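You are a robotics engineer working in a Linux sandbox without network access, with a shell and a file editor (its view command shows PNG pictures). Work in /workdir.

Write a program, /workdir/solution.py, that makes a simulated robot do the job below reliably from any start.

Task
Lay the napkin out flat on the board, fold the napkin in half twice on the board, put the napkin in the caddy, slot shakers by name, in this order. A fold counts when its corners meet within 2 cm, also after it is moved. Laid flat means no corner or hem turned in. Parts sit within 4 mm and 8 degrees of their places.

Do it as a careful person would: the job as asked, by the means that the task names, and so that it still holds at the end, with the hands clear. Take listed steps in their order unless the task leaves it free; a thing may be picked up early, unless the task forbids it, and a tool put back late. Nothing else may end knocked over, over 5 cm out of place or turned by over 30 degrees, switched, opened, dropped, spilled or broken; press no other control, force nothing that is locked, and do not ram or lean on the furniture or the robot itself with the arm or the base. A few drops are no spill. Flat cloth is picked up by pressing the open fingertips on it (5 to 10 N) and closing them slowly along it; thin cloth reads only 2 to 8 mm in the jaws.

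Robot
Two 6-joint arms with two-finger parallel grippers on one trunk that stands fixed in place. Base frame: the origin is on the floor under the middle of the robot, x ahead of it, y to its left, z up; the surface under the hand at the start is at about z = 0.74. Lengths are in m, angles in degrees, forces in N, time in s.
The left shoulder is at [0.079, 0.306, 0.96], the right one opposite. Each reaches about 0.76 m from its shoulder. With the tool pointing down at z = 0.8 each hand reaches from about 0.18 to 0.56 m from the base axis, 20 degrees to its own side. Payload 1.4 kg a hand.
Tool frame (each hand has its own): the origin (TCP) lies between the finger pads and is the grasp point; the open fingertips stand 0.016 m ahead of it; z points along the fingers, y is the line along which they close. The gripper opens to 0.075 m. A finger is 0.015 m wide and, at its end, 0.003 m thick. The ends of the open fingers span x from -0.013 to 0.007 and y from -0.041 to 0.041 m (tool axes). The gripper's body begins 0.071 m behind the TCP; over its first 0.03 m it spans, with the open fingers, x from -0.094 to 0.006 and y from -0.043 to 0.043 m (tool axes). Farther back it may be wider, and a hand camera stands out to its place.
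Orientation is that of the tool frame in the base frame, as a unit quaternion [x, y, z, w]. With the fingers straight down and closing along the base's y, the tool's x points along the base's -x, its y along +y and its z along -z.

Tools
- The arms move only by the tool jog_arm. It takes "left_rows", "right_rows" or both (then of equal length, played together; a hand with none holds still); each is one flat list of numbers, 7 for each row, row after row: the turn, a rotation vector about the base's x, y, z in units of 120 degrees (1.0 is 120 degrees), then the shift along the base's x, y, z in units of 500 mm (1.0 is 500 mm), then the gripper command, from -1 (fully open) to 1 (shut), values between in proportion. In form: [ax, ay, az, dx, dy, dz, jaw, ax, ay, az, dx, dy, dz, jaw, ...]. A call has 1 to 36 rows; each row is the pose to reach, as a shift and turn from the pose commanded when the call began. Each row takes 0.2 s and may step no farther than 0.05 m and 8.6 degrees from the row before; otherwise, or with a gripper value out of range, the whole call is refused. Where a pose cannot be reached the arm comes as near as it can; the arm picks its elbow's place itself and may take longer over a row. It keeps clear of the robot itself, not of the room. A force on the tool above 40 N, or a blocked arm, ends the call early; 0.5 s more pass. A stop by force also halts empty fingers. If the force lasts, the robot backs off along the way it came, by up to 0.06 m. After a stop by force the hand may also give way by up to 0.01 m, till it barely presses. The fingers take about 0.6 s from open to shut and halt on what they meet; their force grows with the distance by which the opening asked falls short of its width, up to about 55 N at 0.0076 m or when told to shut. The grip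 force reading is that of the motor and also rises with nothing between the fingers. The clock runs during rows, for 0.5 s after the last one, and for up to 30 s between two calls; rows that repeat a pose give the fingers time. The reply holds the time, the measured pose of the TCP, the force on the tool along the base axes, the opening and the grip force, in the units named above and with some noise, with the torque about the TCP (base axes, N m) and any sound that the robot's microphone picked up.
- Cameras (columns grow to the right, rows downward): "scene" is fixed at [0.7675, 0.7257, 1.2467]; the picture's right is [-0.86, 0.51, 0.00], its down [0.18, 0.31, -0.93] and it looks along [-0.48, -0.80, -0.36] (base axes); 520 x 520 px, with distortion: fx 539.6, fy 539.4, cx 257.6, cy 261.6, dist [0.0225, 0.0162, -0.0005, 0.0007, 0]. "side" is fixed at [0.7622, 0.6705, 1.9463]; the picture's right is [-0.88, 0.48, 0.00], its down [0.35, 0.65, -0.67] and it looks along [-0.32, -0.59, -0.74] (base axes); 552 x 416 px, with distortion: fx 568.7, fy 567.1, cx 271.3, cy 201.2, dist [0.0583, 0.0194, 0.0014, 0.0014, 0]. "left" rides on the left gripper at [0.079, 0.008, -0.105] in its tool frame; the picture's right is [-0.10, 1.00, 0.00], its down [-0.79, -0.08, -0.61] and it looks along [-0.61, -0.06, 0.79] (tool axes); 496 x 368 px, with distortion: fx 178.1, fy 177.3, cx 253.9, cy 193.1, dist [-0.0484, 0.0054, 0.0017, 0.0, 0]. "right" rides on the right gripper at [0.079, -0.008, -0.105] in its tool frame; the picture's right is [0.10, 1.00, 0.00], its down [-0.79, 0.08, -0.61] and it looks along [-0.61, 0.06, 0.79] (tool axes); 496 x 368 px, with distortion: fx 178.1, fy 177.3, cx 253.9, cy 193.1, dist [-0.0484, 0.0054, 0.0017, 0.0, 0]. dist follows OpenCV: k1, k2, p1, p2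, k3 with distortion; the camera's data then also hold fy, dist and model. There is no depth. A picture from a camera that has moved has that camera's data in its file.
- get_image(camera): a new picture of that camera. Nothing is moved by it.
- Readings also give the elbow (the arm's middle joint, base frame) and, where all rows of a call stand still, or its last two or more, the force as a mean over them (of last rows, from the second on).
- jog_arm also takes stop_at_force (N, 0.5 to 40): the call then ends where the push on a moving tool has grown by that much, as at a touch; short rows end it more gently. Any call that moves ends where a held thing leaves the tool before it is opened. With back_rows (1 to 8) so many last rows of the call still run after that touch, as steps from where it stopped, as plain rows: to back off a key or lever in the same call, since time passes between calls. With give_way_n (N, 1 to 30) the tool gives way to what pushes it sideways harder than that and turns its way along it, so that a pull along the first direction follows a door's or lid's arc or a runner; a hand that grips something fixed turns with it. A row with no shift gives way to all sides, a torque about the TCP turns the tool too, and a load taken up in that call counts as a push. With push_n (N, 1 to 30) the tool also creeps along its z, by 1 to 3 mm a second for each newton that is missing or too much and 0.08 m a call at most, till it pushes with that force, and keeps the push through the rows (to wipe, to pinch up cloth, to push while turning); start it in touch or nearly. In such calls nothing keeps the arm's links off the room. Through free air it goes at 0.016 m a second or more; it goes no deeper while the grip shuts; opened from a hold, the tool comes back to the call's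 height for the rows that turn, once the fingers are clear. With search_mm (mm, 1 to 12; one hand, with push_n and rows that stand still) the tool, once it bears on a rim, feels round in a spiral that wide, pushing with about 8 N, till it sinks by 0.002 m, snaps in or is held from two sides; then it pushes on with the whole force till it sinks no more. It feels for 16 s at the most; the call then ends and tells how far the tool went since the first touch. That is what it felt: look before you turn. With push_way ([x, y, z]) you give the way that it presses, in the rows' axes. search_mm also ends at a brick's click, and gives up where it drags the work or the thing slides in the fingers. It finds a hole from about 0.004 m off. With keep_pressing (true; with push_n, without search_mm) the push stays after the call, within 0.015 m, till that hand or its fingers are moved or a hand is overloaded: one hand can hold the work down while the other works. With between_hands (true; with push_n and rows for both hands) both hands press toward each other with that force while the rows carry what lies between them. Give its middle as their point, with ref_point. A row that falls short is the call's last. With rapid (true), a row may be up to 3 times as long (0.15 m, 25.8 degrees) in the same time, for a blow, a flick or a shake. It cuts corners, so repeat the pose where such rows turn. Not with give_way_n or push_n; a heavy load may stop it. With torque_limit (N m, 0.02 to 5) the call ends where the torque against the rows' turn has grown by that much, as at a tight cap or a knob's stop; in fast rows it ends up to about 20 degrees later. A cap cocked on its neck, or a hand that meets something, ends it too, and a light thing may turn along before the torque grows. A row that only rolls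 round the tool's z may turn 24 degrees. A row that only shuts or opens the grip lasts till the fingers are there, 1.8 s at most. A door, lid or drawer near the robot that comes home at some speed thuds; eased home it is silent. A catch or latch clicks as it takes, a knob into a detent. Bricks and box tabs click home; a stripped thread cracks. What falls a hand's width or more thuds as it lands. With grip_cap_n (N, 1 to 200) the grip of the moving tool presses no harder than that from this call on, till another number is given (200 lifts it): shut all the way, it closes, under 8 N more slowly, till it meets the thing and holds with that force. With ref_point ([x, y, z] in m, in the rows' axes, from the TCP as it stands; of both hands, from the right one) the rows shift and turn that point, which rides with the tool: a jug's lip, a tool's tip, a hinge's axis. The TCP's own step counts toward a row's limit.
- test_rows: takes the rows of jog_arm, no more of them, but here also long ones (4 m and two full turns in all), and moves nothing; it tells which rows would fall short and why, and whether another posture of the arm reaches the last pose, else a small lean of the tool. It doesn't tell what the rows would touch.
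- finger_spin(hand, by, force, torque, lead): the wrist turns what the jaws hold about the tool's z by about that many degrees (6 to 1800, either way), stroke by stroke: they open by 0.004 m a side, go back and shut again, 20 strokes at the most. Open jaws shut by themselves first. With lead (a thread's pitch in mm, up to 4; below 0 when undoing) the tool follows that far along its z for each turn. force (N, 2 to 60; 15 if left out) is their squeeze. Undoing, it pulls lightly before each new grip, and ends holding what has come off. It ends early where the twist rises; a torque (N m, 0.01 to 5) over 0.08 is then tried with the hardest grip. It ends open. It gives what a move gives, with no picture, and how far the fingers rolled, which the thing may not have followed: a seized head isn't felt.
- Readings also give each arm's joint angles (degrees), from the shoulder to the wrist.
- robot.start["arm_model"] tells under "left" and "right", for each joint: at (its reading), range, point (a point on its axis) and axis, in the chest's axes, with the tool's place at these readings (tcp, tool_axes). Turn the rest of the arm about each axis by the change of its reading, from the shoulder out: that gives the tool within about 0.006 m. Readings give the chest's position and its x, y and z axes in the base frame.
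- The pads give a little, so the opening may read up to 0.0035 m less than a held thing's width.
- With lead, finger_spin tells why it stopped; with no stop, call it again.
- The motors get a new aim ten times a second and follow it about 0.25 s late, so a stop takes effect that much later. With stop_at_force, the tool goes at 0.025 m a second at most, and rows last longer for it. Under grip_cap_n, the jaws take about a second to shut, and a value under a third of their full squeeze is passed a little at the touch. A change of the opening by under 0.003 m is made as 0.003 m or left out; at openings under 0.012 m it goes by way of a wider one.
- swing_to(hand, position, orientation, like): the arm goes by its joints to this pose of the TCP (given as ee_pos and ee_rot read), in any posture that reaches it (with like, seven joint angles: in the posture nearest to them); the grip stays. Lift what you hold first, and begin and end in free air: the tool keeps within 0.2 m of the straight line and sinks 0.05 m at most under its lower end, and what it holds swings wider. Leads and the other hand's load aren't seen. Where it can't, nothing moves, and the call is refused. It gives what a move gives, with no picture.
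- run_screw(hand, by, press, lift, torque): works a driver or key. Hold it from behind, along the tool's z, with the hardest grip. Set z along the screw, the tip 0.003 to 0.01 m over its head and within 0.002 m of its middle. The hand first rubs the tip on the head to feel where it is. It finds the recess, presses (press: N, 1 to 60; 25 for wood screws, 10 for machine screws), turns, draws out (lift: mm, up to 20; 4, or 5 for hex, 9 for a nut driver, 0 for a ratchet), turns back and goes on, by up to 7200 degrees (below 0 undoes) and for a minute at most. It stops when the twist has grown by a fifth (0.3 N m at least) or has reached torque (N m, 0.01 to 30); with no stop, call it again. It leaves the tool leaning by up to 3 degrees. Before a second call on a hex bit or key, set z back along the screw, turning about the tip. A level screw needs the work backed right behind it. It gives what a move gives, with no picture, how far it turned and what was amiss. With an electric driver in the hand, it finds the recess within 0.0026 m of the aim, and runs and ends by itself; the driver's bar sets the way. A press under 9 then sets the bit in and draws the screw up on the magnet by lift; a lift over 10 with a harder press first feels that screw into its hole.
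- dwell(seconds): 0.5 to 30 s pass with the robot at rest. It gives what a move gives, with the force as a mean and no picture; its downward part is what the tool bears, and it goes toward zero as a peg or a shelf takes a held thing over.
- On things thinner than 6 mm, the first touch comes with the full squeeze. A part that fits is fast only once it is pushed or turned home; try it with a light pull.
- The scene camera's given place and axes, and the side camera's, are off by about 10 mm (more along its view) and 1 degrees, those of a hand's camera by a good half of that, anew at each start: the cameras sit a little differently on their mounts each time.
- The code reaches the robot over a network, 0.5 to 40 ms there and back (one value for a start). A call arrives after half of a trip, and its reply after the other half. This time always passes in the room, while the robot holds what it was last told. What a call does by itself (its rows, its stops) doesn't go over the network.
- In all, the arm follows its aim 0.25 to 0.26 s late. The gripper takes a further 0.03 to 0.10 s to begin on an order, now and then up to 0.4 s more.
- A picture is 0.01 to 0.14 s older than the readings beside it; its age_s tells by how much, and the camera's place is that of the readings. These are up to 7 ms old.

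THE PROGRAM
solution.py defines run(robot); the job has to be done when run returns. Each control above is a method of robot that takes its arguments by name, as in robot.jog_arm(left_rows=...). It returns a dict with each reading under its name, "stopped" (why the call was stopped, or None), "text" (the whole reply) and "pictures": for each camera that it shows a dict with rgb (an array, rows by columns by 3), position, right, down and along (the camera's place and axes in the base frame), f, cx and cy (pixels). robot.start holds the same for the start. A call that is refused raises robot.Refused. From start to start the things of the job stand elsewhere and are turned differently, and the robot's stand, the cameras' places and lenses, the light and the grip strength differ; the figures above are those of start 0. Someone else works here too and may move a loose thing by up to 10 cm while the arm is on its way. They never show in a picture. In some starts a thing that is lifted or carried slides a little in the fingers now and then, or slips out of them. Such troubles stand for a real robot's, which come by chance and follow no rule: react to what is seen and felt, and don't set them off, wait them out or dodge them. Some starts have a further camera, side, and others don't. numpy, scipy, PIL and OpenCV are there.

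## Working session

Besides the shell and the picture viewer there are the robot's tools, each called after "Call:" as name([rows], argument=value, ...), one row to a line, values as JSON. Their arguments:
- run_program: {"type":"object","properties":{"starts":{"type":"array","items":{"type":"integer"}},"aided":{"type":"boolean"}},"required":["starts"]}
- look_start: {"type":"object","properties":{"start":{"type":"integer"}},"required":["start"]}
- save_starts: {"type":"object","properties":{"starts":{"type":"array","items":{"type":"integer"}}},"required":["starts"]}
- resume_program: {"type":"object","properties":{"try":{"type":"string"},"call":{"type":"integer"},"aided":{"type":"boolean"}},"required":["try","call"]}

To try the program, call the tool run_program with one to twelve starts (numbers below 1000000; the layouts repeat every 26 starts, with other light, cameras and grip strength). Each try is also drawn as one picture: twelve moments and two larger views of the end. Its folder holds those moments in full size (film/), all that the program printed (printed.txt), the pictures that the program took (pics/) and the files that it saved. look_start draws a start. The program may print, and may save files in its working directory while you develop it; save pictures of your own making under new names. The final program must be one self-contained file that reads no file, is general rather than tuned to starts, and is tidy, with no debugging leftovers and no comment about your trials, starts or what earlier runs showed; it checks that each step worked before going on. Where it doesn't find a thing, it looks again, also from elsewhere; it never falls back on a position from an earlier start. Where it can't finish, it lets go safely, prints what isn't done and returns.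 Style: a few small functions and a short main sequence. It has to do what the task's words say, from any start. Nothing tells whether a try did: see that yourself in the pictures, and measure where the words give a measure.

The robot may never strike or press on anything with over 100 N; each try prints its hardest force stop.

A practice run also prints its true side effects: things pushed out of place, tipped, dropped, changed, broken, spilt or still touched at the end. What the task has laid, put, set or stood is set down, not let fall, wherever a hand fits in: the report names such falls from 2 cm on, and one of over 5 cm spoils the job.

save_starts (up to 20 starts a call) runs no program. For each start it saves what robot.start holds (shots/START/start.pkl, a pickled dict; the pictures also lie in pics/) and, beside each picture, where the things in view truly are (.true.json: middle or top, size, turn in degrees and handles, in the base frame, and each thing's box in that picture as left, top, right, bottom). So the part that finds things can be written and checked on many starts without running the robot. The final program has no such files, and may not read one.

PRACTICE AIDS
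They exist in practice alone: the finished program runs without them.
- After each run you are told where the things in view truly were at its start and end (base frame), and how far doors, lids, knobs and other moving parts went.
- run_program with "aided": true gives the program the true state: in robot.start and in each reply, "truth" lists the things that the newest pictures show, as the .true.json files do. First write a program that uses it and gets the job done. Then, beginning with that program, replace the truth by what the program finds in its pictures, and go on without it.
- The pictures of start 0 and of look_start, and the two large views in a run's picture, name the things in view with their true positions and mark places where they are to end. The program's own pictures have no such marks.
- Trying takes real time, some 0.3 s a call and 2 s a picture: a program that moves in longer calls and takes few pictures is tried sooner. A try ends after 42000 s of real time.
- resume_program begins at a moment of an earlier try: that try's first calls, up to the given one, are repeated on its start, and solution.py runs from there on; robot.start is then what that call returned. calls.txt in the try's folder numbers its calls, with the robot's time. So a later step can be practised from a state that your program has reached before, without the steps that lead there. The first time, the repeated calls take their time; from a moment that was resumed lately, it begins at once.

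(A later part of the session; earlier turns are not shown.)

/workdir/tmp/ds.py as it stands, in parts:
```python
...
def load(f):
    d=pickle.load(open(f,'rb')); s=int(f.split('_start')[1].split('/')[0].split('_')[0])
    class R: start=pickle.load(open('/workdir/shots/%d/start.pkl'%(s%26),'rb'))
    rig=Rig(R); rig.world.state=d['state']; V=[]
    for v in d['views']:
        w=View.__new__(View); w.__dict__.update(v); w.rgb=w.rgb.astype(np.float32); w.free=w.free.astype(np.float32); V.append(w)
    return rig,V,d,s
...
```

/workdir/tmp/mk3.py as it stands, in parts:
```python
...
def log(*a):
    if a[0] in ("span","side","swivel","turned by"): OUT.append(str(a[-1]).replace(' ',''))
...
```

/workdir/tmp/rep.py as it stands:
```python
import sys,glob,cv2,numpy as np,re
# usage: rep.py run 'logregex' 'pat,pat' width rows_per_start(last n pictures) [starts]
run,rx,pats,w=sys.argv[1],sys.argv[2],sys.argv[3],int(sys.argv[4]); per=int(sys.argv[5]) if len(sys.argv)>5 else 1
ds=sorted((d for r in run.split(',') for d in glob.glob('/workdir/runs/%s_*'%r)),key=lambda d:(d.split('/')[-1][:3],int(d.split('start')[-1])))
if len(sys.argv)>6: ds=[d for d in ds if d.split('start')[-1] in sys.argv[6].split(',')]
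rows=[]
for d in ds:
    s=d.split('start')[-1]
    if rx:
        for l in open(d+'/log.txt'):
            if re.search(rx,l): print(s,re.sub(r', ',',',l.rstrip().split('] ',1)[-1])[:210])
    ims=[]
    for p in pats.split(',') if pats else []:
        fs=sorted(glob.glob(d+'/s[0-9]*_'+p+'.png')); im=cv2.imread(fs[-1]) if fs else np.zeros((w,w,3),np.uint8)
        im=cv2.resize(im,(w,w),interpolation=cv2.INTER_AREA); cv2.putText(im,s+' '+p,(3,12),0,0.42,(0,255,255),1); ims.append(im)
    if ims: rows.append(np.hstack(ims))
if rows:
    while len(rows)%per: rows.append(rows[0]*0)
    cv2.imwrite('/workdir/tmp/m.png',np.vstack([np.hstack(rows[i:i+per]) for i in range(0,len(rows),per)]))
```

```bash
cd /workdir; cat parts/10_geometry.py | sed -n 1,146p; ls shots | wc -l; python3 - <<'E'
import json,glob
seen={}
for d in sorted(glob.glob('/workdir/shots/*'),key=lambda d:int(d.split('/')[-1])):
    L=int(d.split('/')[-1])%26
    if L in seen: continue
    T={}
    for f in glob.glob(d+'/**/*.true.json',recursive=True):
        j=json.load(open(f)); j=j if isinstance(j,list) else j.get('things',j)
        for t in j: T[t['name']]=t
    seen[L]=T
for L in sorted(seen):
    T=seen[L]; b=T.get('board'); 
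    if not b: print(L,'no board',list(T)); continue
    c=b.get('top',b.get('centre'))
    print(L,[round(x,2) for x in c[:2]],round(b.get('yaw',0)),{k[:4]:[round(1000*(t.get('centre',t.get('top'))[i]-c[i])) for i in (0,1)] for k,t in T.items() if k not in('board','napkin') and ('centre' in t or 'top' in t)})
E
```

```text
"""Lay a napkin flat, fold it twice, put it in the caddy and slot the shakers by name."""
from collections import namedtuple

import cv2
import numpy as np
from scipy import ndimage
from scipy.optimize import linear_sum_assignment
from scipy.spatial.transform import Rotation

HANDS = ("left", "right")
AHEAD, LEFT, UP = np.eye(3)
TABLE_Z = 0.74
BOARD_SIZE = np.array([0.38, 0.40, 0.022])
CADDY_SIZE = np.array([0.33, 0.26, 0.03])
COMPARTMENT_SIZE = np.array([0.246, 0.243])
COMPARTMENT_MIDDLE = np.array([-0.036, 0.0, 0.006])
NAPKIN_SIDE = 0.318
CORNER_SIGNS = np.array([[1, 1, 0], [-1, 1, 0], [-1, -1, 0], [1, -1, 0]])      # anticlockwise from the far left
BOARD_Z = TABLE_Z + BOARD_SIZE[2]
CLEAR_Z = 0.88                                     # fingertips at this height pass over everything
PLATFORM_EDGE = np.array([0.165, 0.0, 0.875])      # the upper front edge of the robot's own platform
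FULL_OPENING = 0.075
TIP = np.array([0.0, 0.0, 0.016])                  # between the fingertips, in tool axes
FINGER_POINT = np.array([0.004, 0.039, 0.016])     # the point of an open finger that its camera sees
CAMERA_PLACE = np.array([0.079, 0.0, -0.105])


class Unfinished(Exception):
    """A step could not be done."""


# ---------------------------------------------------------------- geometry

def unit(v):
    v = np.asarray(v, float)
    return v / (np.linalg.norm(v, axis=-1, keepdims=True) + 1e-12)


def at_height(xy, z):
    return np.array([xy[0], xy[1], z])


def turn(rotvec):
    return cv2.Rodrigues(np.asarray(rotvec, float))[0]


def rotvec_of(R):
    return Rotation.from_matrix(R).as_rotvec()


def direction(degrees):
    return np.array([np.cos(np.radians(degrees)), np.sin(np.radians(degrees)), 0.0])


def heading_of(v):
    return np.degrees(np.arctan2(v[1], v[0]))


def wrap(degrees, period=360):
    return (degrees + period / 2) % period - period / 2


def pose(position, R=None):
    T = np.eye(4)
    T[:3, 3] = position
    if R is not None:
        T[:3, :3] = R
    return T


def apply(T, points):
    return np.asarray(points, float) @ T[:3, :3].T + T[:3, 3]


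def shifted(T, step):
    return pose(T[:3, 3] + step, T[:3, :3])


def nudged(T, twist):
    return pose(T[:3, 3] + twist[:3], turn(twist[3:]) @ T[:3, :3])


def leaned(T, rotvec):
    """The tool turned about its fingertips."""
    R = turn(rotvec) @ T[:3, :3]
    return pose(apply(T, TIP) - R @ TIP, R)


def yawed(degrees):
    return turn(np.radians(degrees) * UP)


def tool_pose(point, heading, tilt=0.0, held=TIP):
    """The tool with its point `held` at `point`, its fingers leaning by `tilt` toward `heading`."""
    R = yawed(heading) @ turn([0, -np.radians(tilt), 0]) @ np.diag([-1.0, 1.0, -1.0])
    return pose(point - R @ held, R)


class Arm:
    """The kinematics of one arm, with the errors by which it differs from its readings."""

    JOINTS = [0, 1, 3, 4, 5, 6]
    # Spread of: joint offsets, sag of three joints, shift and lean of the base, shift and turn of the camera.
    ERROR_SPREAD = np.r_[np.radians([1, 1, 1, 2, 2, 2.5]), [0.02, 0.02, 0.05], [0.006] * 3, [0.008, 0.015],
                         [0.006, 0.006, 0.015], [0.012] * 3]

    def __init__(self, model, chest):
        self.home = np.radians(model["at"])[self.JOINTS]
        self.limits = np.radians(model["range"])[self.JOINTS]
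        self.limits[2, 0] = np.radians(33)          # a straighter elbow makes the arm unsteady
        self.points = np.array(model["point"])[self.JOINTS] + chest
        self.axes = unit(np.array(model["axis"])[self.JOINTS])
        self.tool = pose(np.add(model["tcp"], chest), Rotation.from_matrix(np.transpose(model["tool_axes"])).as_matrix())
        self.base = self.points[0]

    def chain(self, q):
        T, points, axes = np.eye(4), [], []
        for point, axis, angle in zip(self.points, self.axes, q - self.home):
            points.append(apply(T, point))
            axes.append(T[:3, :3] @ axis)
            R = turn(axis * angle)
            T = T @ pose(point - R @ point, R)
        return T @ self.tool, np.array(points), np.array(axes)

    def correction(self, q, errors):
        """The transform from the tool's pose as read to its true pose."""
        read, points, axes = self.chain(q)
        lever = ((points[5] + 0.05 * read[:3, 2] - points[1:4]) * np.cross(axes[1:4], UP)).sum(1)
        true = self.chain(q + errors[:6] + np.r_[0, errors[6:9] * lever, 0, 0])[0]
        R = turn([errors[12], errors[13], 0])
        return pose(self.base - R @ self.base + errors[9:12], R) @ true @ np.linalg.inv(read)

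    def solve(self, target, margin=0.03):
        """Joint angles for a pose, and by how far (m) they miss it."""
        offset = target[:3, 3] - self.base
        q = np.array([np.arctan2(offset[1], offset[0]) * self.axes[0, 2], 0.4, 1.4, 1.0, 1.57, 0.0])
        for _ in range(30):
            T, points, axes = self.chain(q)
            error = np.r_[target[:3, 3] - T[:3, 3], 0.2 * rotvec_of(target[:3, :3] @ T[:3, :3].T)]
            jacobian = np.vstack([np.cross(axes, T[:3, 3] - points).T, 0.2 * axes.T])
            step = np.linalg.solve(jacobian.T @ jacobian + 2e-4 * np.eye(6), jacobian.T @ error)
            moved = np.clip(q + step * min(1, 0.6 / (np.abs(step).max() + 1e-9)), *(self.limits + [margin, -margin]).T)
            if np.abs(moved - q).max() < 1e-3:
                break
            q = moved
        return q, np.linalg.norm(error)
26
0 [0.41, -0.22] -89 {'cadd': [-21, -348], 'chee': [143, 316], 'chil': [-110, 316], 'basi': [41, 358], 'garl': [-58, 248], 'fenn': [-28, 385], 'shak': [-54, 324]}
1 [0.5, -0.01] -91 {'cadd': [-49, -355], 'chee': [57, 289], 'chil': [-101, 364], 'basi': [154, 337], 'garl': [-114, 256], 'fenn': [-26, 369], 'shak': [-32, 331]}
2 [0.52, 0.08] -90 {'cadd': [-26, -352], 'chee': [110, 260], 'chil': [-196, 319], 'basi': [83, 347], 'garl': [-96, 290], 'fenn': [-29, 368], 'shak': [3, 323]}
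3 [0.46, -0.06] -92 {'cadd': [-24, -362], 'chee': [88, 321], 'chil': [-107, 364], 'basi': [46, 373], 'garl': [-133, 254], 'fenn': [-41, 386], 'shak': [-31, 340]}
4 [0.34, -0.21] -91 {'cadd': [-5, -360], 'chee': [98, 278], 'chil': [-59, 389], 'basi': [81, 357], 'garl': [-65, 245], 'fenn': [21, 302], 'shak': [-10, 320]}
5 [0.36, 0.34] -87 {'cadd': [-20, -364], 'chee': [78, 285], 'chil': [-113, 376], 'basi': [84, 366], 'garl': [-125, 303], 'fenn': [-47, 375], 'shak': [-15, 342]}
6 [0.51, -0.12] -89 {'cadd': [-61, -354], 'chee': [6, 335], 'chil': [-149, 392], 'basi': [108, 384], 'garl': [-143, 284], 'fenn': [-81, 359], 'shak': [-55, 350]}
7 [0.41, -0.01] -90 {'cadd': [-20, -365], 'chee': [73, 288], 'chil': [-128, 369], 'basi': [92, 375], 'garl': [-58, 269], 'fenn': [13, 325], 'shak': [2, 346]}
8 [0.47, -0.06] -87 {'cadd': [-26, -360], 'chee': [124, 268], 'chil': [-183, 339], 'basi': [114, 366], 'garl': [0, 289], 'fenn': [26, 360], 'shak': [19, 338]}
9 [0.44, 0.14] -90 {'cadd': [-2, -357], 'chee': [23, 252], 'chil': [-103, 392], 'basi': [64, 376], 'garl': [-130, 255], 'fenn': [-16, 367], 'shak': [-36, 322]}
10 [0.41, -0.11] -89 {'cadd': [-19, -360], 'chee': [57, 286], 'chil': [-109, 379], 'basi': [151, 363], 'garl': [-103, 305], 'fenn': [20, 353], 'shak': [-51, 331]}
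11 [0.5, -0.1] -93 {'cadd': [-15, -371], 'chee': [145, 258], 'chil': [-108, 362], 'basi': [118, 378], 'garl': [-86, 254], 'fenn': [43, 331], 'shak': [-42, 315]}
12 [0.51, -0.2] -90 {'cadd': [-56, -365], 'chee': [125, 290], 'chil': [-178, 342], 'basi': [134, 364], 'garl': [-50, 275], 'fenn': [-29, 378], 'shak': [28, 347]}
13 [0.44, -0.26] -90 {'cadd': [-37, -360], 'chee': [173, 292], 'chil': [-146, 298], 'basi': [61, 368], 'garl': [-44, 276], 'fenn': [-21, 384], 'shak': [-19, 355]}
14 [0.4, 0.2] -89 {'cadd': [-13, -367], 'chee': [56, 261], 'chil': [-136, 321], 'basi': [71, 346], 'garl': [-76, 270], 'fenn': [6, 377], 'shak': [-5, 308]}
15 [0.49, -0.01] -91 {'cadd': [-42, -362], 'chee': [125, 271], 'chil': [-177, 321], 'basi': [134, 359], 'garl': [18, 272], 'fenn': [18, 378], 'shak': [22, 329]}
16 [0.41, -0.0] -92 {'cadd': [-18, -366], 'chee': [37, 283], 'chil': [-84, 380], 'basi': [52, 354], 'garl': [-157, 270], 'fenn': [-37, 308], 'shak': [-23, 314]}
17 [0.51, -0.1] -92 {'cadd': [-19, -369], 'chee': [143, 266], 'chil': [-151, 372], 'basi': [30, 351], 'garl': [-78, 287], 'fenn': [-31, 359], 'shak': [-31, 329]}
18 [0.5, -0.01] -89 {'cadd': [-7, -360], 'chee': [93, 301], 'chil': [-115, 389], 'basi': [97, 363], 'garl': [-121, 244], 'fenn': [17, 321], 'shak': [-12, 320]}
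19 [0.46, 0.04] -90 {'cadd': [-20, -365], 'chee': [55, 272], 'chil': [-153, 368], 'basi': [153, 383], 'garl': [-135, 299], 'fenn': [-52, 327], 'shak': [-36, 333]}
20 [0.47, -0.06] -92 {'cadd': [-26, -359], 'chee': [57, 273], 'chil': [-49, 364], 'basi': [79, 366], 'garl': [-142, 250], 'fenn': [10, 294], 'shak': [-28, 322]}
21 [0.36, -0.07] -90 {'cadd': [-18, -352], 'chee': [55, 275], 'chil': [-129, 357], 'basi': [149, 383], 'garl': [-150, 287], 'fenn': [-6, 344], 'shak': [-35, 316]}
22 [0.46, -0.11] -88 {'cadd': [-18, -359], 'chee': [77, 259], 'chil': [-48, 340], 'basi': [98, 363], 'garl': [-180, 297], 'fenn': [15, 336], 'shak': [-11, 312]}
23 [0.35, -0.26] -90 {'cadd': [-7, -358], 'chee': [66, 279], 'chil': [-99, 326], 'basi': [77, 341], 'garl': [-44, 292], 'fenn': [19, 376], 'shak': [30, 324]}
24 [0.41, -0.01] -93 {'cadd': [-19, -360], 'chee': [101, 294], 'chil': [-44, 383], 'basi': [106, 382], 'garl': [-91, 306], 'fenn': [30, 359], 'shak': [46, 334]}
25 [0.46, -0.06] -91 {'cadd': [-23, -358], 'chee': [81, 244], 'chil': [-188, 383], 'basi': [48, 385], 'garl': [-80, 254], 'fenn': [7, 296], 'shak': [5, 325]}
```

```bash
cd /workdir; grep -l grip_cap exp/*.py parts/*.py; grep -h "pick True" runs/120_*/log.txt | cut -c1-140 | head -50; ls runs/120_start3230 | head -80; ls runs/120_start3230/pics | wc -l
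```

```text
parts/80_shakers.py
[131 173s] pick True [('l', 't0', [-4, 1], 0.0018), ('r', 't0', [-2, 1], 0.0016)]
[161 216s] pick True [('r', 't3', [-5, 0], 0.0018)]
[181 240s] pick True [('l', 't18', [7, 1], 0.0021)]
[242 312s] pick True [('r', 't2', [-4, 1], 0.0086)]
[130 198s] pick True [('l', 't0', [-4, 2], 0.0018)]
[264 400s] pick True [('r', 't0', [-2, -2], 0.0018)]
[478 716s] pick True [('l', 't0', [0, 0], 0.0018), ('r', 't0', [-3, -1], 0.0018)]
[86 127s] pick True [('l', 't0', [-2, 2], 0.0019), ('r', 't0', [-7, 3], 0.0019)]
[116 170s] pick True [('l', 't7', [-3, -5], 0.0019)]
[139 195s] pick True [('r', 't7', [3, -2], 0.0024)]
[187 248s] pick True [('r', 't21', [-2, -6], 0.0034)]
[90 132s] pick True [('l', 't0', [-6, -1], 0.0016), ('r', 't0', [-6, 0], 0.002)]
[118 172s] pick True [('r', 't7', [-7, 5], 0.002)]
[136 192s] pick True [('l', 't4', [-1, 6], 0.0022)]
[212 278s] pick True [('r', 't2', [-3, -6], 0.0024)]
[154 201s] pick True [('l', 't0', [-3, 1], 0.0012), ('r', 't0', [0, 4], 0.0022)]
[221 289s] pick True [('l', 't0', [-2, 3], 0.0016), ('r', 't0', [-2, 0], 0.0018)]
[258 344s] pick True [('r', 't3', [-4, 1], 0.0019)]
[323 425s] pick True [('r', 't3', [-6, 1], 0.0022)]
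[347 452s] pick True [('r', 't3', [-4, -1], 0.0022)]
[432 556s] pick True [('r', 't2', [-2, 1], 0.0029)]
[81 117s] pick True [('l', 't0', [-2, -2], 0.0016), ('r', 't0', [-4, 1], 0.002)]
[106 155s] pick True [('r', 't3', [-7, 1], 0.002)]
[128 179s] pick True [('l', 't15', [0, 4], 0.0023)]
[187 255s] pick True [('r', 't2', [-4, -1], 0.0027)]
[84 114s] pick True [('l', 't0', [-1, 0], 0.0018), ('r', 't0', [0, 4], 0.0018)]
[116 164s] pick True [('r', 't9', [-5, 6], 0.0018)]
[135 184s] pick True [('l', 't3', [3, 5], 0.0022)]
[212 269s] pick True [('r', 't2', [-1, -6], 0.0018)]
[142 198s] pick True [('l', 't0', [-1, -1], 0.0017), ('r', 't0', [-4, 4], 0.0019)]
[170 238s] pick True [('l', 't3', [-4, -6], 0.0019)]
[190 261s] pick True [('r', 't7', [3, -5], 0.0022)]
[263 349s] pick True [('r', 't2', [-1, -4], 0.0065)]
[129 193s] pick True [('l', 't0', [0, -1], 0.0021)]
[299 434s] pick True [('l', 't0', [-2, 2], 0.0019)]
[363 531s] pick True [('r', 't0', [-3, -2], 0.0017)]
[507 735s] pick True [('l', 't0', [-1, -4], 0.0017), ('r', 't0', [-1, 2], 0.0016)]
[127 164s] pick True [('l', 't0', [-2, 1], 0.0019)]
[223 285s] pick True [('l', 't0', [-3, 3], 0.0019)]
[468 625s] pick True [('l', 't0', [-4, -3], 0.0019)]
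[137 186s] pick True [('l', 't0', [-6, 5], 0.0017), ('r', 't0', [-13, 8], 0.0021)]
[167 229s] pick True [('r', 't21', [0, 15], 0.0021)]
[183 248s] pick True [('l', 't3', [-1, 5], 0.0023)]
[259 340s] pick True [('r', 't2', [-2, 2], 0.0029)]
[174 223s] pick True [('l', 't0', [2, 0], 0.0017), ('r', 't0', [1, 1], 0.002)]
[205 267s] pick True [('r', 't3', [-4, 0], 0.002)]
[224 290s] pick True [('l', 't21', [5, -2], 0.002)]
[301 381s] pick True [('r', 't2', [-2, 1], 0.0023)]
calls.pkl
calls.txt
cp017.pkl
cp031.pkl
cp045.pkl
cp056.pkl
cp068.pkl
cp085.pkl
cp088.pkl
cp097.pkl
cp109.pkl
cp113.pkl
cp134.pkl
cp138.pkl
cp146.pkl
cp152.pkl
cp160.pkl
cp172.pkl
film
film.png
k017_start.pkl
k031_draw_corner.pkl
k045_draw_corner.pkl
k056_draw_corner.pkl
k068_draw_corner.pkl
k085_first_fold.pkl
k088_first_fold.pkl
k097_strip.pkl
k109_peek.pkl
k113_peek.pkl
k134_peek.pkl
k138_peek.pkl
k146_peek.pkl
k152_peek.pkl
k160_square.pkl
k172_swivelled.pkl
log.txt
pics
printed.txt
s017_start.png
s031_draw_corner.png
s045_draw_corner.png
s056_draw_corner.png
s068_draw_corner.png
s085_first_fold.png
s088_first_fold.png
s091_pplaced.png
s097_strip.png
s107_pheldA.png
s109_peek.png
s110_peek.png
s113_peek.png
s129_pheldE.png
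s132_ptop2.png
s133_top2.png
s134_peek.png
s137_pmid.png
s138_peek.png
s141_plow.png
s145_pfreeE.png
s146_peek.png
s150_pdownA.png
s151_downA.png
s152_peek.png
s154_popened.png
s160_square.png
s172_swivelled.png
s188_pheldC.png
s190_pcarried.png
solution.py
128
```

```bash
cd /workdir; sed -n 23,28p exp/p14.py | cut -c1-250; sed -n 5,10p exp/p16.py | cut -c1-250; python3 - <<'E'
import pickle
C=pickle.load(open('/workdir/runs/120_start3230/calls.pkl','rb'))
for i in list(range(99,112))+list(range(148,156)):
    n,kw,r=C[i]
    if n=='jog_arm':
        print(i,n,{k:([round(x,2) for x in v[6::7]] if k.endswith('rows') else v) for k,v in kw.items()},r['right_finger_gap'],r['right_finger_force'])
print(C[104][2]['text'])
E
python3 tmp/rep.py 120 '' 'downA,popened,square' 300 2 3224,3226,3227,3230,3231,3233,3243,3247
```

```text
def pick_up_f(rig, pinches, height, force):
    global pressing
    old = pressing; pressing = lambda n: old(force)
    try: return pick_up(rig, pinches, height)
    finally: pressing = old
def fold_again(rig, strip, V):
def pick_up_f(rig, pinches, height, force):
    global pressing
    old = pressing; pressing = lambda n: old(force)
    try: return pick_up(rig, pinches, height)
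    finally: pressing = old
def carry(rig, napkin, opened, V):
100 jog_arm {'right_rows': [-0.12, -0.12]} 0.0421 0.0
101 jog_arm {'right_rows': [-0.12]} 0.0421 0.0
102 jog_arm {'right_rows': [-0.12, -0.12, -0.12, -0.12, -0.12, -0.12, -0.12, -0.12, -0.12, -0.12], 'push_n': 9, 'push_way': [0, 0, -1]} 0.0421 0.1
103 jog_arm {'right_rows': [-0.01, 0.1, 0.22, 0.33, 0.44, 0.55, 0.66, 0.78, 0.89, 1.0, 1.0, 1.0, 1.0], 'push_n': 7, 'push_way': [0, 0, -1]} 0.002 28.3
104 jog_arm {'right_rows': [1.0, 1.0]} 0.002 28.7
105 jog_arm {'right_rows': [1.0]} 0.002 28.0
107 jog_arm {'right_rows': [1.0, 1.0, 1.0, 1.0]} 0.002 28.3
110 jog_arm {'right_rows': [1.0, 1.0, 1.0, 1.0, 1.0]} 0.002 28.3
111 jog_arm {'left_rows': [-0.04, -0.04, -0.04, -0.04, -0.04, -0.04, -0.04, -0.04, -0.04, -0.04, -0.04, -0.04, -0.04, -0.04, -0.04, -0.04]} 0.002 28.2
148 jog_arm {'right_rows': [1.0]} 0.002 28.5
152 jog_arm {'right_rows': [0.8, 0.6, 0.4, 0.2]} 0.03 0.2
154 jog_arm {'right_rows': [0.2, 0.2, 0.2, 0.2]} 0.03 0.1
155 jog_arm {'right_rows': [0.2, 0.2, 0.2, 0.2]} 0.03 0.1
t: 154.0
left_ee_pos: [0.2747, 0.5093, 0.9896]
left_ee_rot: [-0.403, 0.915, 0.017, -0.007]
left_contact_force: [0.3, -0.4, 0.1]
left_torque: [0.0, 0.04, 0.04]
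left_finger_gap: 0.0386
left_finger_force: 0.0
left_joint angles: [-43.7, 16.0, 0.0, 84.1, 80.0, 92.1, 3.9]
left_elbow: [0.1271, 0.364, 1.214]
right_ee_pos: [0.3806, 0.0106, 0.7808]
right_ee_rot: [-0.37, 0.929, 0.005, 0.028]
right_contact_force: [-1.0, 1.4, 3.0]
right_torque: [-0.03, 0.01, -0.02]
right_finger_gap: 0.002
right_finger_force: 28.7
right_joint angles: [44.3, 56.1, 0.0, 67.1, 53.6, 90.7, 0.8]
right_elbow: [0.231, -0.133, 1.107]
right joints allow a turn about the tool's z of: [120.0, -120.0]
chest position: [0.0001, 0.0001, 0.9601]
chest axes: [[1.0, 0.0, 0.0], [0.0, 1.0, 0.0], [0.0, 0.0, 1.0]]
```

View /workdir/tmp/m.png

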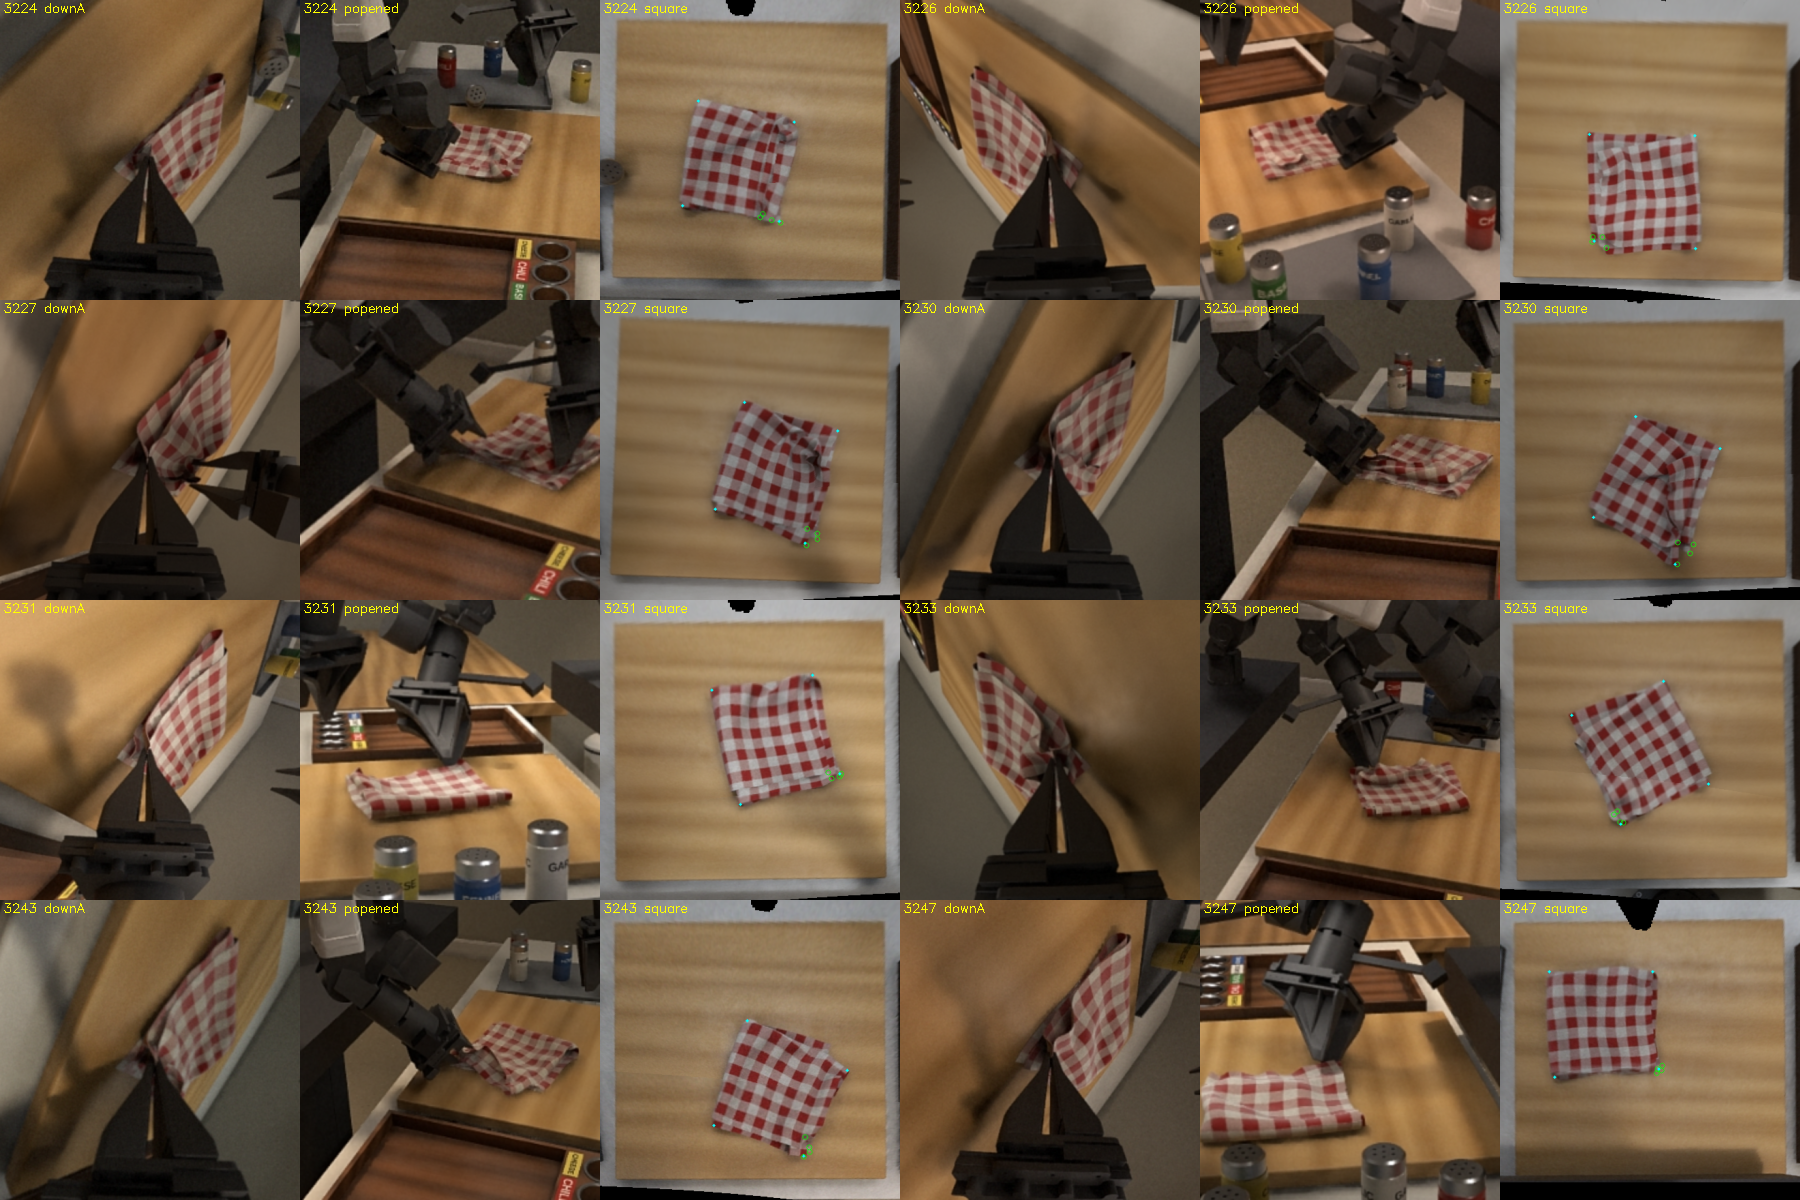

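```bash
cd /workdir; for s in 3224 3247; do echo == $s; grep -n -A30 "=square" runs/120_start$s/log.txt | cut -c1-200 | head -34; done; python3 - <<'E'
import pickle,numpy as np
for s,a,b in ((3224,211,224),(3247,256,270)):
    C=pickle.load(open('/workdir/runs/120_start%d/calls.pkl'%s,'rb'))
    for i in range(a,b):
        n,kw,r=C[i]
        if n=='jog_arm':
            t=r['text']; extra=[l for l in t.split('\n') if not any(l.startswith(p) for p in ('t:','left_','right_','chest','right joints','left joints'))]
            print(s,i,[(k,len(v)//7) if k.endswith('rows') else (k,v) for k,v in kw.items()],r['left_ee_pos'],r['right_ee_pos'],r['left_contact_force'],r['right_contact_force'],extra)
E
grep -n "HEIGHT\|RADIUS" parts/70_shaker_sight.py | head -5
```

```text
== 3224
75:[212 271s] =square [[-107, -44, 1], [-99, -15, 22], [-94, -19, 22], [-102, -32, 2]] pairs [[-5, -12, -1], [-5, 4, 0]] spread 37 open 0.24 top 26
76-[212 271s] clock 18:41:56 27
77-[224 291s] @swivel z[-12  18  18  -6] open 0.24 err [189 112  14 154] A0.20 [150 120 140 142] b[-2  3  4 -9]
78-[224 291s] checkpoint
79-[225 291s] =swivelled [[-227, -136, -12], [-208, -117, 18], [-208, -123, 18], [-218, -127, -6]] pairs [[-9, -9, -6], [0, 6, 0]] spread 40 open 0.24 top 29
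80-[225 291s] closed -89 truly -8
81-[242 312s] rock [[-15, -12, 17, 6, 12, 18, -6], [5, 4, 9, 8, 10, 12, 11]]
82-[242 312s] pick True [('r', 't2', [-4, 1], 0.0086)]
83-[243 312s] #heldC [[-224, -124, -13], [-209, -131, 10], [-239, -153, -5], [-215, -130, -5]] tips [[-155, 745, 207], [-120, -206, 17]] [0.0296, 0.0086]
84-[245 317s] #carried [[-141, -197, -10], [-140, -363, -8], [-151, -384, 4], [-132, -202, -20]] tips [[-155, 745, 207], [-27, -421, 4]] [0.0296, 0.0086]
85-[249 322s] few edges {'board': (98, 102), 'caddy': (1, 113)}
86-[250 322s] =caddy [[-141, -197, -10], [-141, -362, -7], [-152, -384, 4], [-131, -202, -20]] pairs [[-10, 5, 10], [11, 22, -11]] spread 187 open 0.29 top 24
87-[259 333s] few edges {'board': (101, 102), 'caddy': (1, 113)}
88-[260 333s] =caddy [[-143, -197, -17], [-143, -371, -7], [-153, -392, 4], [-134, -209, -20]] pairs [[-9, 12, 3], [10, 21, -11]] spread 197 open 0.3 top 24
89-[270 344s] few edges {'board': (101, 102), 'caddy': (0, 115)}
90-[271 344s] =caddy [[-143, -196, -17], [-144, -370, -7], [-154, -392, 4], [-135, -209, -20]] pairs [[-8, 13, 3], [10, 22, -11]] spread 197 open 0.3 top 24
91-[281 355s] few edges {'board': (100, 102), 'caddy': (1, 113)}
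92-[282 355s] =caddy [[-143, -197, -17], [-143, -371, -7], [-153, -392, 4], [-134, -209, -20]] pairs [[-9, 12, 3], [10, 21, -11]] spread 197 open 0.3 top 24
93-[282 355s] Traceback (most recent call last):
94-  File "solution.py", line 1929, in run
95-    try: experiment(SPY[0])
96-         ~~~~~~~~~~^^^^^^^^
97-  File "solution.py", line 2069, in experiment
98-    TAG[0] = "carry"; put_in_caddy(rig, n, side)
99-                      ~~~~~~~~~~~~^^^^^^^^^^^^^^
100-  File "solution.py", line 1375, in put_in_caddy
101-    raise Unfinished("the napkin is not in the caddy")
102-<run_path>.Unfinished: the napkin is not in the caddy
103-
== 3247
77:[257 326s] =square [[-30, -16, 1], [-28, -10, 8], [-34, -9, 7], [-23, -17, 2]] pairs [[-7, 1, -1], [6, -1, 1]] spread 14 open 0.25 top 24
78-[257 326s] clock 18:44:43 30
79-[267 336s] =patted [[-32, -16, 1], [-31, -11, 7], [-36, -9, 7], [-24, -17, 1]] pairs [[-8, 1, 0], [5, -2, 0]] spread 15 open 0.25 top 24
80-[272 341s] @patted z[1 7 7 1] open 0.25 err [215 152   1 139] A0.25 [150 156 145 151] b[ 0 10  3 10]
81-[272 341s] checkpoint
82-[286 362s] @swivel z[1 7 7 1] open 0.25 err [205 152   2 130] A0.22 [144 153 135 137] b[-2  1  2  6]
83-[286 362s] checkpoint
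84-[287 362s] =swivelled [[-156, -151, 1], [-154, -151, 7], [-156, -146, 7], [-151, -159, 1]] pairs [[-5, 8, 0], [2, -5, 0]] spread 15 open 0.25 top 19
85-[287 362s] closed -76 truly 17
86-[301 381s] rock [[26, 20, 30, 23, 15, -18, 2], [11, 10, 11, 12, 11, 11, 11]]
87-[301 381s] pick True [('r', 't2', [-2, 1], 0.0023)]
88-[302 381s] #heldC [[-149, -157, 1], [-134, -169, 4], [-143, -160, 6], [-141, -168, 1]] tips [[-75, 771, 208], [-45, -176, 19]] [0.0297, 0.0023]
89-[304 386s] #carried [[-68, -307, -14], [-124, -383, -13], [-125, -374, -13], [-118, -390, -15]] tips [[-75, 771, 208], [-32, -443, 6]] [0.0297, 0.0023]
90-[310 392s] =caddy [[-68, -307, -14], [-124, -383, -13], [-124, -374, -12], [-117, -390, -15]] pairs [[56, 67, -2], [-7, 7, 2]] spread 96 open 0.25 top 21
91-[311 392s] in caddy [[-28, 57, 2], [-85, -19, 3], [-85, -10, 4], [-78, -26, 1]]
92-[311 392s] clock 18:52:45 34
3224 212 [('left_rows', 7), ('right_rows', 7)] [0.27, 0.4953, 0.969] [0.4622, -0.1662, 0.795] [0.5, 2.1, -0.4] [-1.6, -0.3, 1.6] []
3224 213 [('right_rows', 1)] [0.27, 0.4953, 0.969] [0.459, -0.1642, 0.7909] [1.4, 1.2, 1.4] [-0.2, -0.1, -0.3] []
3224 214 [('right_rows', 8), ('push_n', 5), ('push_way', [0, 0, -1])] [0.27, 0.4953, 0.969] [0.4596, -0.1646, 0.7811] [1.2, 0.9, 0.2] [0.5, -0.6, 4.8] []
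3224 215 [('right_rows', 31), ('push_n', 3), ('push_way', [0, 0, -1])] [0.2701, 0.4952, 0.9691] [0.3881, -0.3687, 0.7796] [0.3, 0.4, -0.1] [4.5, 1.5, 7.7] []
3224 216 [('right_rows', 2), ('push_n', 3), ('push_way', [0, 0, -1])] [0.2701, 0.4952, 0.9691] [0.3697, -0.3733, 0.7796] [1.3, -0.4, 0.4] [3.9, 0.4, 8.1] []
3224 217 [('right_rows', 2)] [0.2699, 0.4954, 0.9691] [0.3468, -0.3704, 0.7922] [-0.2, 0.8, 0.1] [1.4, -0.6, -1.1] []
3224 218 [('right_rows', 1)] [0.2699, 0.4954, 0.9691] [0.3433, -0.3707, 0.8049] [-0.2, 1.8, 0.8] [1.0, -0.2, -0.9] []
3224 219 [('right_rows', 3)] [0.2699, 0.4954, 0.9691] [0.3437, -0.3699, 0.894] [0.0, 0.3, 0.3] [-0.6, 0.3, -1.8] []
3224 220 [('left_rows', 6), ('right_rows', 6)] [0.2695, 0.495, 0.9706] [0.3293, -0.2272, 0.9585] [0.1, -0.1, 0.2] [0.5, 0.4, -0.9] []
3224 222 [('left_rows', 5), ('right_rows', 5)] [0.2689, 0.4947, 0.9716] [0.4624, -0.2207, 0.9593] [-3.0, -3.3, -2.1] [-1.9, -0.1, 0.7] []
3247 257 [('left_rows', 7), ('right_rows', 7)] [0.276, 0.5135, 0.984] [0.3352, -0.2577, 0.7915] [-1.7, -1.8, -0.9] [1.2, -1.2, 1.9] []
3247 258 [('right_rows', 1)] [0.276, 0.5136, 0.984] [0.3303, -0.2592, 0.7875] [-2.0, -0.7, -0.7] [0.7, -0.2, -0.1] []
3247 259 [('right_rows', 1)] [0.276, 0.5136, 0.984] [0.3312, -0.2599, 0.7889] [-1.0, -2.0, -0.5] [-1.0, -0.5, -0.7] []
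3247 260 [('right_rows', 1)] [0.276, 0.5136, 0.984] [0.3323, -0.2594, 0.7904] [-0.6, -0.2, -1.2] [-0.1, 0.8, -0.6] []
3247 261 [('right_rows', 8), ('push_n', 5), ('push_way', [0, 0, -1])] [0.276, 0.5136, 0.9841] [0.3357, -0.2596, 0.7807] [-0.9, -0.6, -2.1] [-1.1, -0.3, 5.8] []
3247 262 [('right_rows', 1), ('push_n', 3), ('push_way', [0, 0, -1])] [0.276, 0.5136, 0.9841] [0.3353, -0.2598, 0.7806] [-1.2, -1.2, -1.3] [3.2, 0.5, 5.5] []
3247 263 [('right_rows', 1), ('push_n', 3), ('push_way', [0, 0, -1])] [0.2761, 0.5136, 0.9841] [0.3351, -0.2603, 0.7808] [-1.8, -1.1, -0.8] [2.6, 1.5, 6.6] []
3247 264 [('right_rows', 2)] [0.2761, 0.5136, 0.9841] [0.3207, -0.2619, 0.7936] [-1.1, -1.4, -0.5] [0.6, -0.7, -2.8] []
3247 265 [('right_rows', 1)] [0.2761, 0.5136, 0.9841] [0.3226, -0.2634, 0.8073] [-1.4, -0.8, -0.3] [0.5, 0.4, -0.9] []
3247 267 [('right_rows', 3)] [0.2761, 0.5137, 0.9841] [0.3219, -0.2638, 0.8915] [-2.0, -0.8, -0.2] [-0.5, 0.2, -2.0] []
3247 268 [('left_rows', 5), ('right_rows', 5)] [0.2763, 0.5126, 0.9839] [0.264, -0.2668, 0.9594] [-0.6, -1.4, -0.9] [0.6, -0.3, 0.0] []
5:SHAKER_RADIUS, SHAKER_HEIGHT = 0.018, 0.076
6:CAP_HEIGHTS = TABLE_Z + SHAKER_HEIGHT + np.array([0, 0.01, BOARD_SIZE[2]])      # on the table, the stand, the board
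24:    points = [top + SHAKER_RADIUS * direction(heading_of(eye) + angle) - depth * UP
71:    grid, z, tops = Grid(middle, (0.6, 0.5), 0.001), CAP_HEIGHTS[1], []
84:    first, second = (top + np.outer(CAP_HEIGHTS - top[2], (top - view.place) / (top - view.place)[2])
```

```bash
cd /workdir; python3 - <<'E'
import glob,re,numpy as np
for d in sorted(glob.glob('runs/119_*')+glob.glob('runs/120_*')):
    out={};side=None;sl=''
    for l in open(d+'/log.txt'):
        m=re.search(r'\] side (-?1)',l)
        if m: side=int(m.group(1))
        m=re.search(r'slack1 (\d+)',l)
        if m: sl=m.group(1)
        m=re.search(r'\] [#=](\w+) (\[\[.*?\]\])',l)
        if m:
            t=re.search(r'tips (\[\[.*?\]\])',l); out[m.group(1)]=(np.array(eval(m.group(2))),np.array(eval(t.group(1))) if t else None)
    if 'placed' not in out: continue
    C,T=out['placed']; S=out['strip'][0]
    s='%s sl%s tipsd %d L: tip-C1 %s C2-tip %s R: tip-C0 %s C3-tip %s'%(d[-4:],sl,np.linalg.norm(T[0]-T[1]),T[0]-C[1],C[2]-T[0],T[1]-C[0],C[3]-T[1])
    if 'low' in out:
        f=lambda k:int(np.linalg.norm(out[k][1][0]-out[k][1][1]))
        s+=' | span E %d top %d mid %d low %d'%(f('heldE'),f('top2'),f('mid'),f('low'))
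    print(s)
E
grep -n "grip_cap" -B6 -A3 parts/80_shakers.py | head -60; cat tmp/mk3.py | head -60; sed -n 89,112p exp/p17.py | cut -c1-200
```

```text
3149 sl10 tipsd 276 L: tip-C1 [ 26 -25  12] C2-tip [-1 -4  4] R: tip-C0 [12 15 12] C3-tip [-5 -5  1] | span E 98 top 123 mid 117 low 118
3150 sl13 tipsd 278 L: tip-C1 [ 19 -23   9] C2-tip [ 0 -1  1] R: tip-C0 [14 14 12] C3-tip [-7 -6  3] | span E 105 top 115 mid 116 low 114
3158 sl10 tipsd 281 L: tip-C1 [ 19 -22   8] C2-tip [ 0 -1 -3] R: tip-C0 [15 14 11] C3-tip [-5 -4  3] | span E 112 top 114 mid 107 low 111
3159 sl9 tipsd 279 L: tip-C1 [ 20 -18  15] C2-tip [ 25   3 -15] R: tip-C0 [ 8 25 11] C3-tip [-4 -2  1]
3203 sl7 tipsd 285 L: tip-C1 [ 19 -19  12] C2-tip [5 3 9] R: tip-C0 [14 16 11] C3-tip [-9 -4 -3] | span E 116 top 123 mid 121 low 120
3206 sl8 tipsd 283 L: tip-C1 [ 19 -20  11] C2-tip [ 3 -1 15] R: tip-C0 [18 16 11] C3-tip [-6 -7  4] | span E 111 top 118 mid 118 low 120
3219 sl11 tipsd 280 L: tip-C1 [ 20 -24  11] C2-tip [ 4  3 -4] R: tip-C0 [20 16 11] C3-tip [-9 -8 -3] | span E 111 top 118 mid 112 low 112
3221 sl12 tipsd 277 L: tip-C1 [ 30 -21  11] C2-tip [  3  13 -11] R: tip-C0 [ 9 22 11] C3-tip [-3 -4 14] | span E 129 top 129 mid 127 low 126
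3224 sl4 tipsd 285 L: tip-C1 [ 25 -12  16] C2-tip [  7   4 -13] R: tip-C0 [11 20 10] C3-tip [-4 -1  4] | span E 125 top 126 mid 118 low 120
3225 sl10 tipsd 279 L: tip-C1 [ 28 -29  11] C2-tip [ 1 -1 -2] R: tip-C0 [ 5 13 12] C3-tip [-3  0  0]
3226 sl4 tipsd 286 L: tip-C1 [ 21 -15  12] C2-tip [ 7  2 10] R: tip-C0 [13 14 11] C3-tip [-6 -3  1] | span E 110 top 121 mid 123 low 122
3227 sl8 tipsd 282 L: tip-C1 [ 23 -26  11] C2-tip [-3 -7 18] R: tip-C0 [14 12 12] C3-tip [-3 -3  1] | span E 103 top 116 mid 104 low 108
3228 sl3 tipsd 284 L: tip-C1 [ 30 -19  25] C2-tip [ 39 -16 -25] R: tip-C0 [ 9 19 11] C3-tip [-1 -4 14]
3230 sl7 tipsd 285 L: tip-C1 [ 25 -24  11] C2-tip [ 9  1 19] R: tip-C0 [14  8 11] C3-tip [-2 -2  1] | span E 104 top 116 mid 106 low 109
3231 sl14 tipsd 278 L: tip-C1 [ 31 -24  12] C2-tip [ 1  0 -2] R: tip-C0 [ 4 15 11] C3-tip [-1 -2 16] | span E 109 top 127 mid 127 low 124
3233 sl10 tipsd 282 L: tip-C1 [ 25 -13  11] C2-tip [-2 -2 -4] R: tip-C0 [10 20 10] C3-tip [-7 -6  6] | span E 108 top 118 mid 111 low 114
3243 sl9 tipsd 283 L: tip-C1 [ 28 -25  11] C2-tip [ 3 -1 15] R: tip-C0 [17 11 12] C3-tip [-7 -5  4] | span E 110 top 120 mid 115 low 114
3247 sl10 tipsd 281 L: tip-C1 [ 34 -24  14] C2-tip [-2 -2  1] R: tip-C0 [-2 14  9] C3-tip [-10 -13   4] | span E 106 top 116 mid 119 low 119
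36-def holds_shaker(rig, hand):
37-    return 0.03 < rig.gap(hand) < 0.04
38-
39-
40-def clamp(rig, hand):
41-    """Shuts the hand; returns whether it holds a shaker, and takes it away again if not."""
42:    rig.grip({hand: 0.0}, grip_cap_n=SHAKER_GRIP)
43-    rig.grip({hand: 0.0}, rows=3)
44-    if not holds_shaker(rig, hand):
45-        release(rig, hand, 0.058)
exec(open('/workdir/tmp/mock.py').read())
def peeked(*a): return True
def closed_truly(r): return 0
def mm(v): return (np.asarray(v) * 1000).round().astype(int).tolist()
def result(*a): pass
_l=level
def level(rig,hands,rows=10):
    for h in hands: rig.robot.r[h+"_torque"]=np.zeros(3)
    _l(rig,hands,rows)
def log(*a):
    if a[0] in ("span","side","swivel","turned by"): OUT.append(str(a[-1]).replace(' ',''))
TAG=[0]
def relook(*a): pass
for k in (0,1,2,3,4,5,6,7,9,10,11,12,13,14,19,21,22,23):
    rig = make(k); B = board_top(rig)[:3, 3]
    p = [max(B[0]-0.129,0.345),B[1]-0.005]; strip = rect(p[0], p[0] + 0.15, p[1] - 0.16, p[1] + 0.16)
    def napkin_on_board(rig, views):
        if len(rig.busy)<2: return strip
        if not hasattr(rig,"yy"):
            rig.s=-1 if rig.tip("right")[0]<rig.tip("left")[0] else 1; t=rig.tip(HANDS[::rig.s][0]); rig.yy=t[1]+rig.s*0.175; rig.xx=t[0]-0.03
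        return rect(rig.xx,rig.xx+0.15,min(rig.yy,rig.yy-rig.s*0.15),max(rig.yy,rig.yy-rig.s*0.15))
    try:
        side=1 if B[1]>0.055 else -1; assert second_fold(rig,strip,side,0.03); closed=-45*side; probe("end"); t=rig.robot.t
        sq=rect(rig.xx,rig.xx+0.155,min(rig.yy,rig.yy-rig.s*0.16),max(rig.yy,rig.yy-rig.s*0.16))
        g=onto_board(rig, compartment(rig)[:3, 3] + 0.04 * AHEAD, 0.12); side<0 and swing_round(rig,sq,closed); probe("sw"); full=rect(B[0]-0.16,B[0]+0.16,B[1]-0.16,B[1]+0.16); [(shake_out_corner(rig,full,k),probe("sh")) for k in (1,3)]
        draw_into_caddy(rig,rect(g[0]-0.078,g[0]+0.078,g[1]-0.078,g[1]+0.078),-50); probe("end")
    except Unfinished as e: OUT.append(str(e))
    print(k, B[:2], "%.0fs %.0fs" % (t,rig.robot.t-t), *OUT)
def flip2(rig, pinches, grips, hem, V):
    d = V.get("hem", 0.02); R = 0.148 - d; sep = 0.156
    grips = {hand: shifted(T, -apply(T, TIP)[0] * AHEAD) for hand, T in grips.items()}
    def turned(t):
        return {hand: leaned(turned_about(T, apply(T, TIP), t * V.get("yaw", (0, 0))[hand == "right"]), np.radians(t * V.get("pitch", 0)) * LEFT) for hand, T in grips.items()}
    hands_at(rig, grips, sep, [hem @ pose([d + x, 0, z]) for x, z in ((0.005, 0.04), (0.02, 0.09), (0.03, R + 0.004), (0.045, R))], 0.08); probe("top2")
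    z = V.get("z", 0.016); short = V.get("short", 0.008)
    for angles in ((68, 52), (38, 24, np.degrees(np.arcsin(z / R)))):
        seen = napkin_on_board(rig, [rig.look(hand) for hand in HANDS])
        far = {hand: seen.farthest(direction(45 * side_of(hand))) for hand in HANDS}
        end = hem_frame(far); end = pose(open_corner(seen, 45)[0], end[:3, :3]) @ pose([0, -sep / 2, 0]); log("end", ((end - board_top(rig))[:2, 3] * 1000).round(), round(heading_of(end[:3, 0])))
        for a in angles:
            if R * np.sin(np.radians(a)) < z - 0.001: continue
            f = end @ pose([-d - short - R + R * np.cos(np.radians(a)), 0, R * np.sin(np.radians(a))])
            hands_at(rig, turned(min((90 - a) / 60, 1)), sep, [f], 0.08)
        probe("mid2" if angles[0] == 68 else "low2")
    snap2("low2", "left")
    way = end[:3, 0]; kind = V.get("brush", "loose"); drop = (z - V.get("zb", 0.011)) * UP
    opening, steps, speed = dict(loose=(0.013, [(0.03, 1), (0.08, 1)], 0.05), wide=(0.05, [(0.025, 0), (0.026, 1), (0.1, 1)], 0.05), run=(0.045, [(0.07, 1), (0.115, 1)], 0.09))[kind]
    if kind == "loose": rig.grip(dict.fromkeys(HANDS, opening), rows=1)
    rig.openings.update(dict.fromkeys(HANDS, opening))
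    stop = rig.go({hand: [f @ shifted(T, [x, side_of(hand) * sep / 2, 0] - t * drop) for x, t in steps] for hand, T in turned(1).items()}, speed); probe("brushed"); log("brush stop", stop)
    rig.go({hand: shifted(rig.tool(hand), 0.01 * way + 0.04 * UP) for hand in HANDS}, 0.1); rig.busy.clear()
    return 45
```

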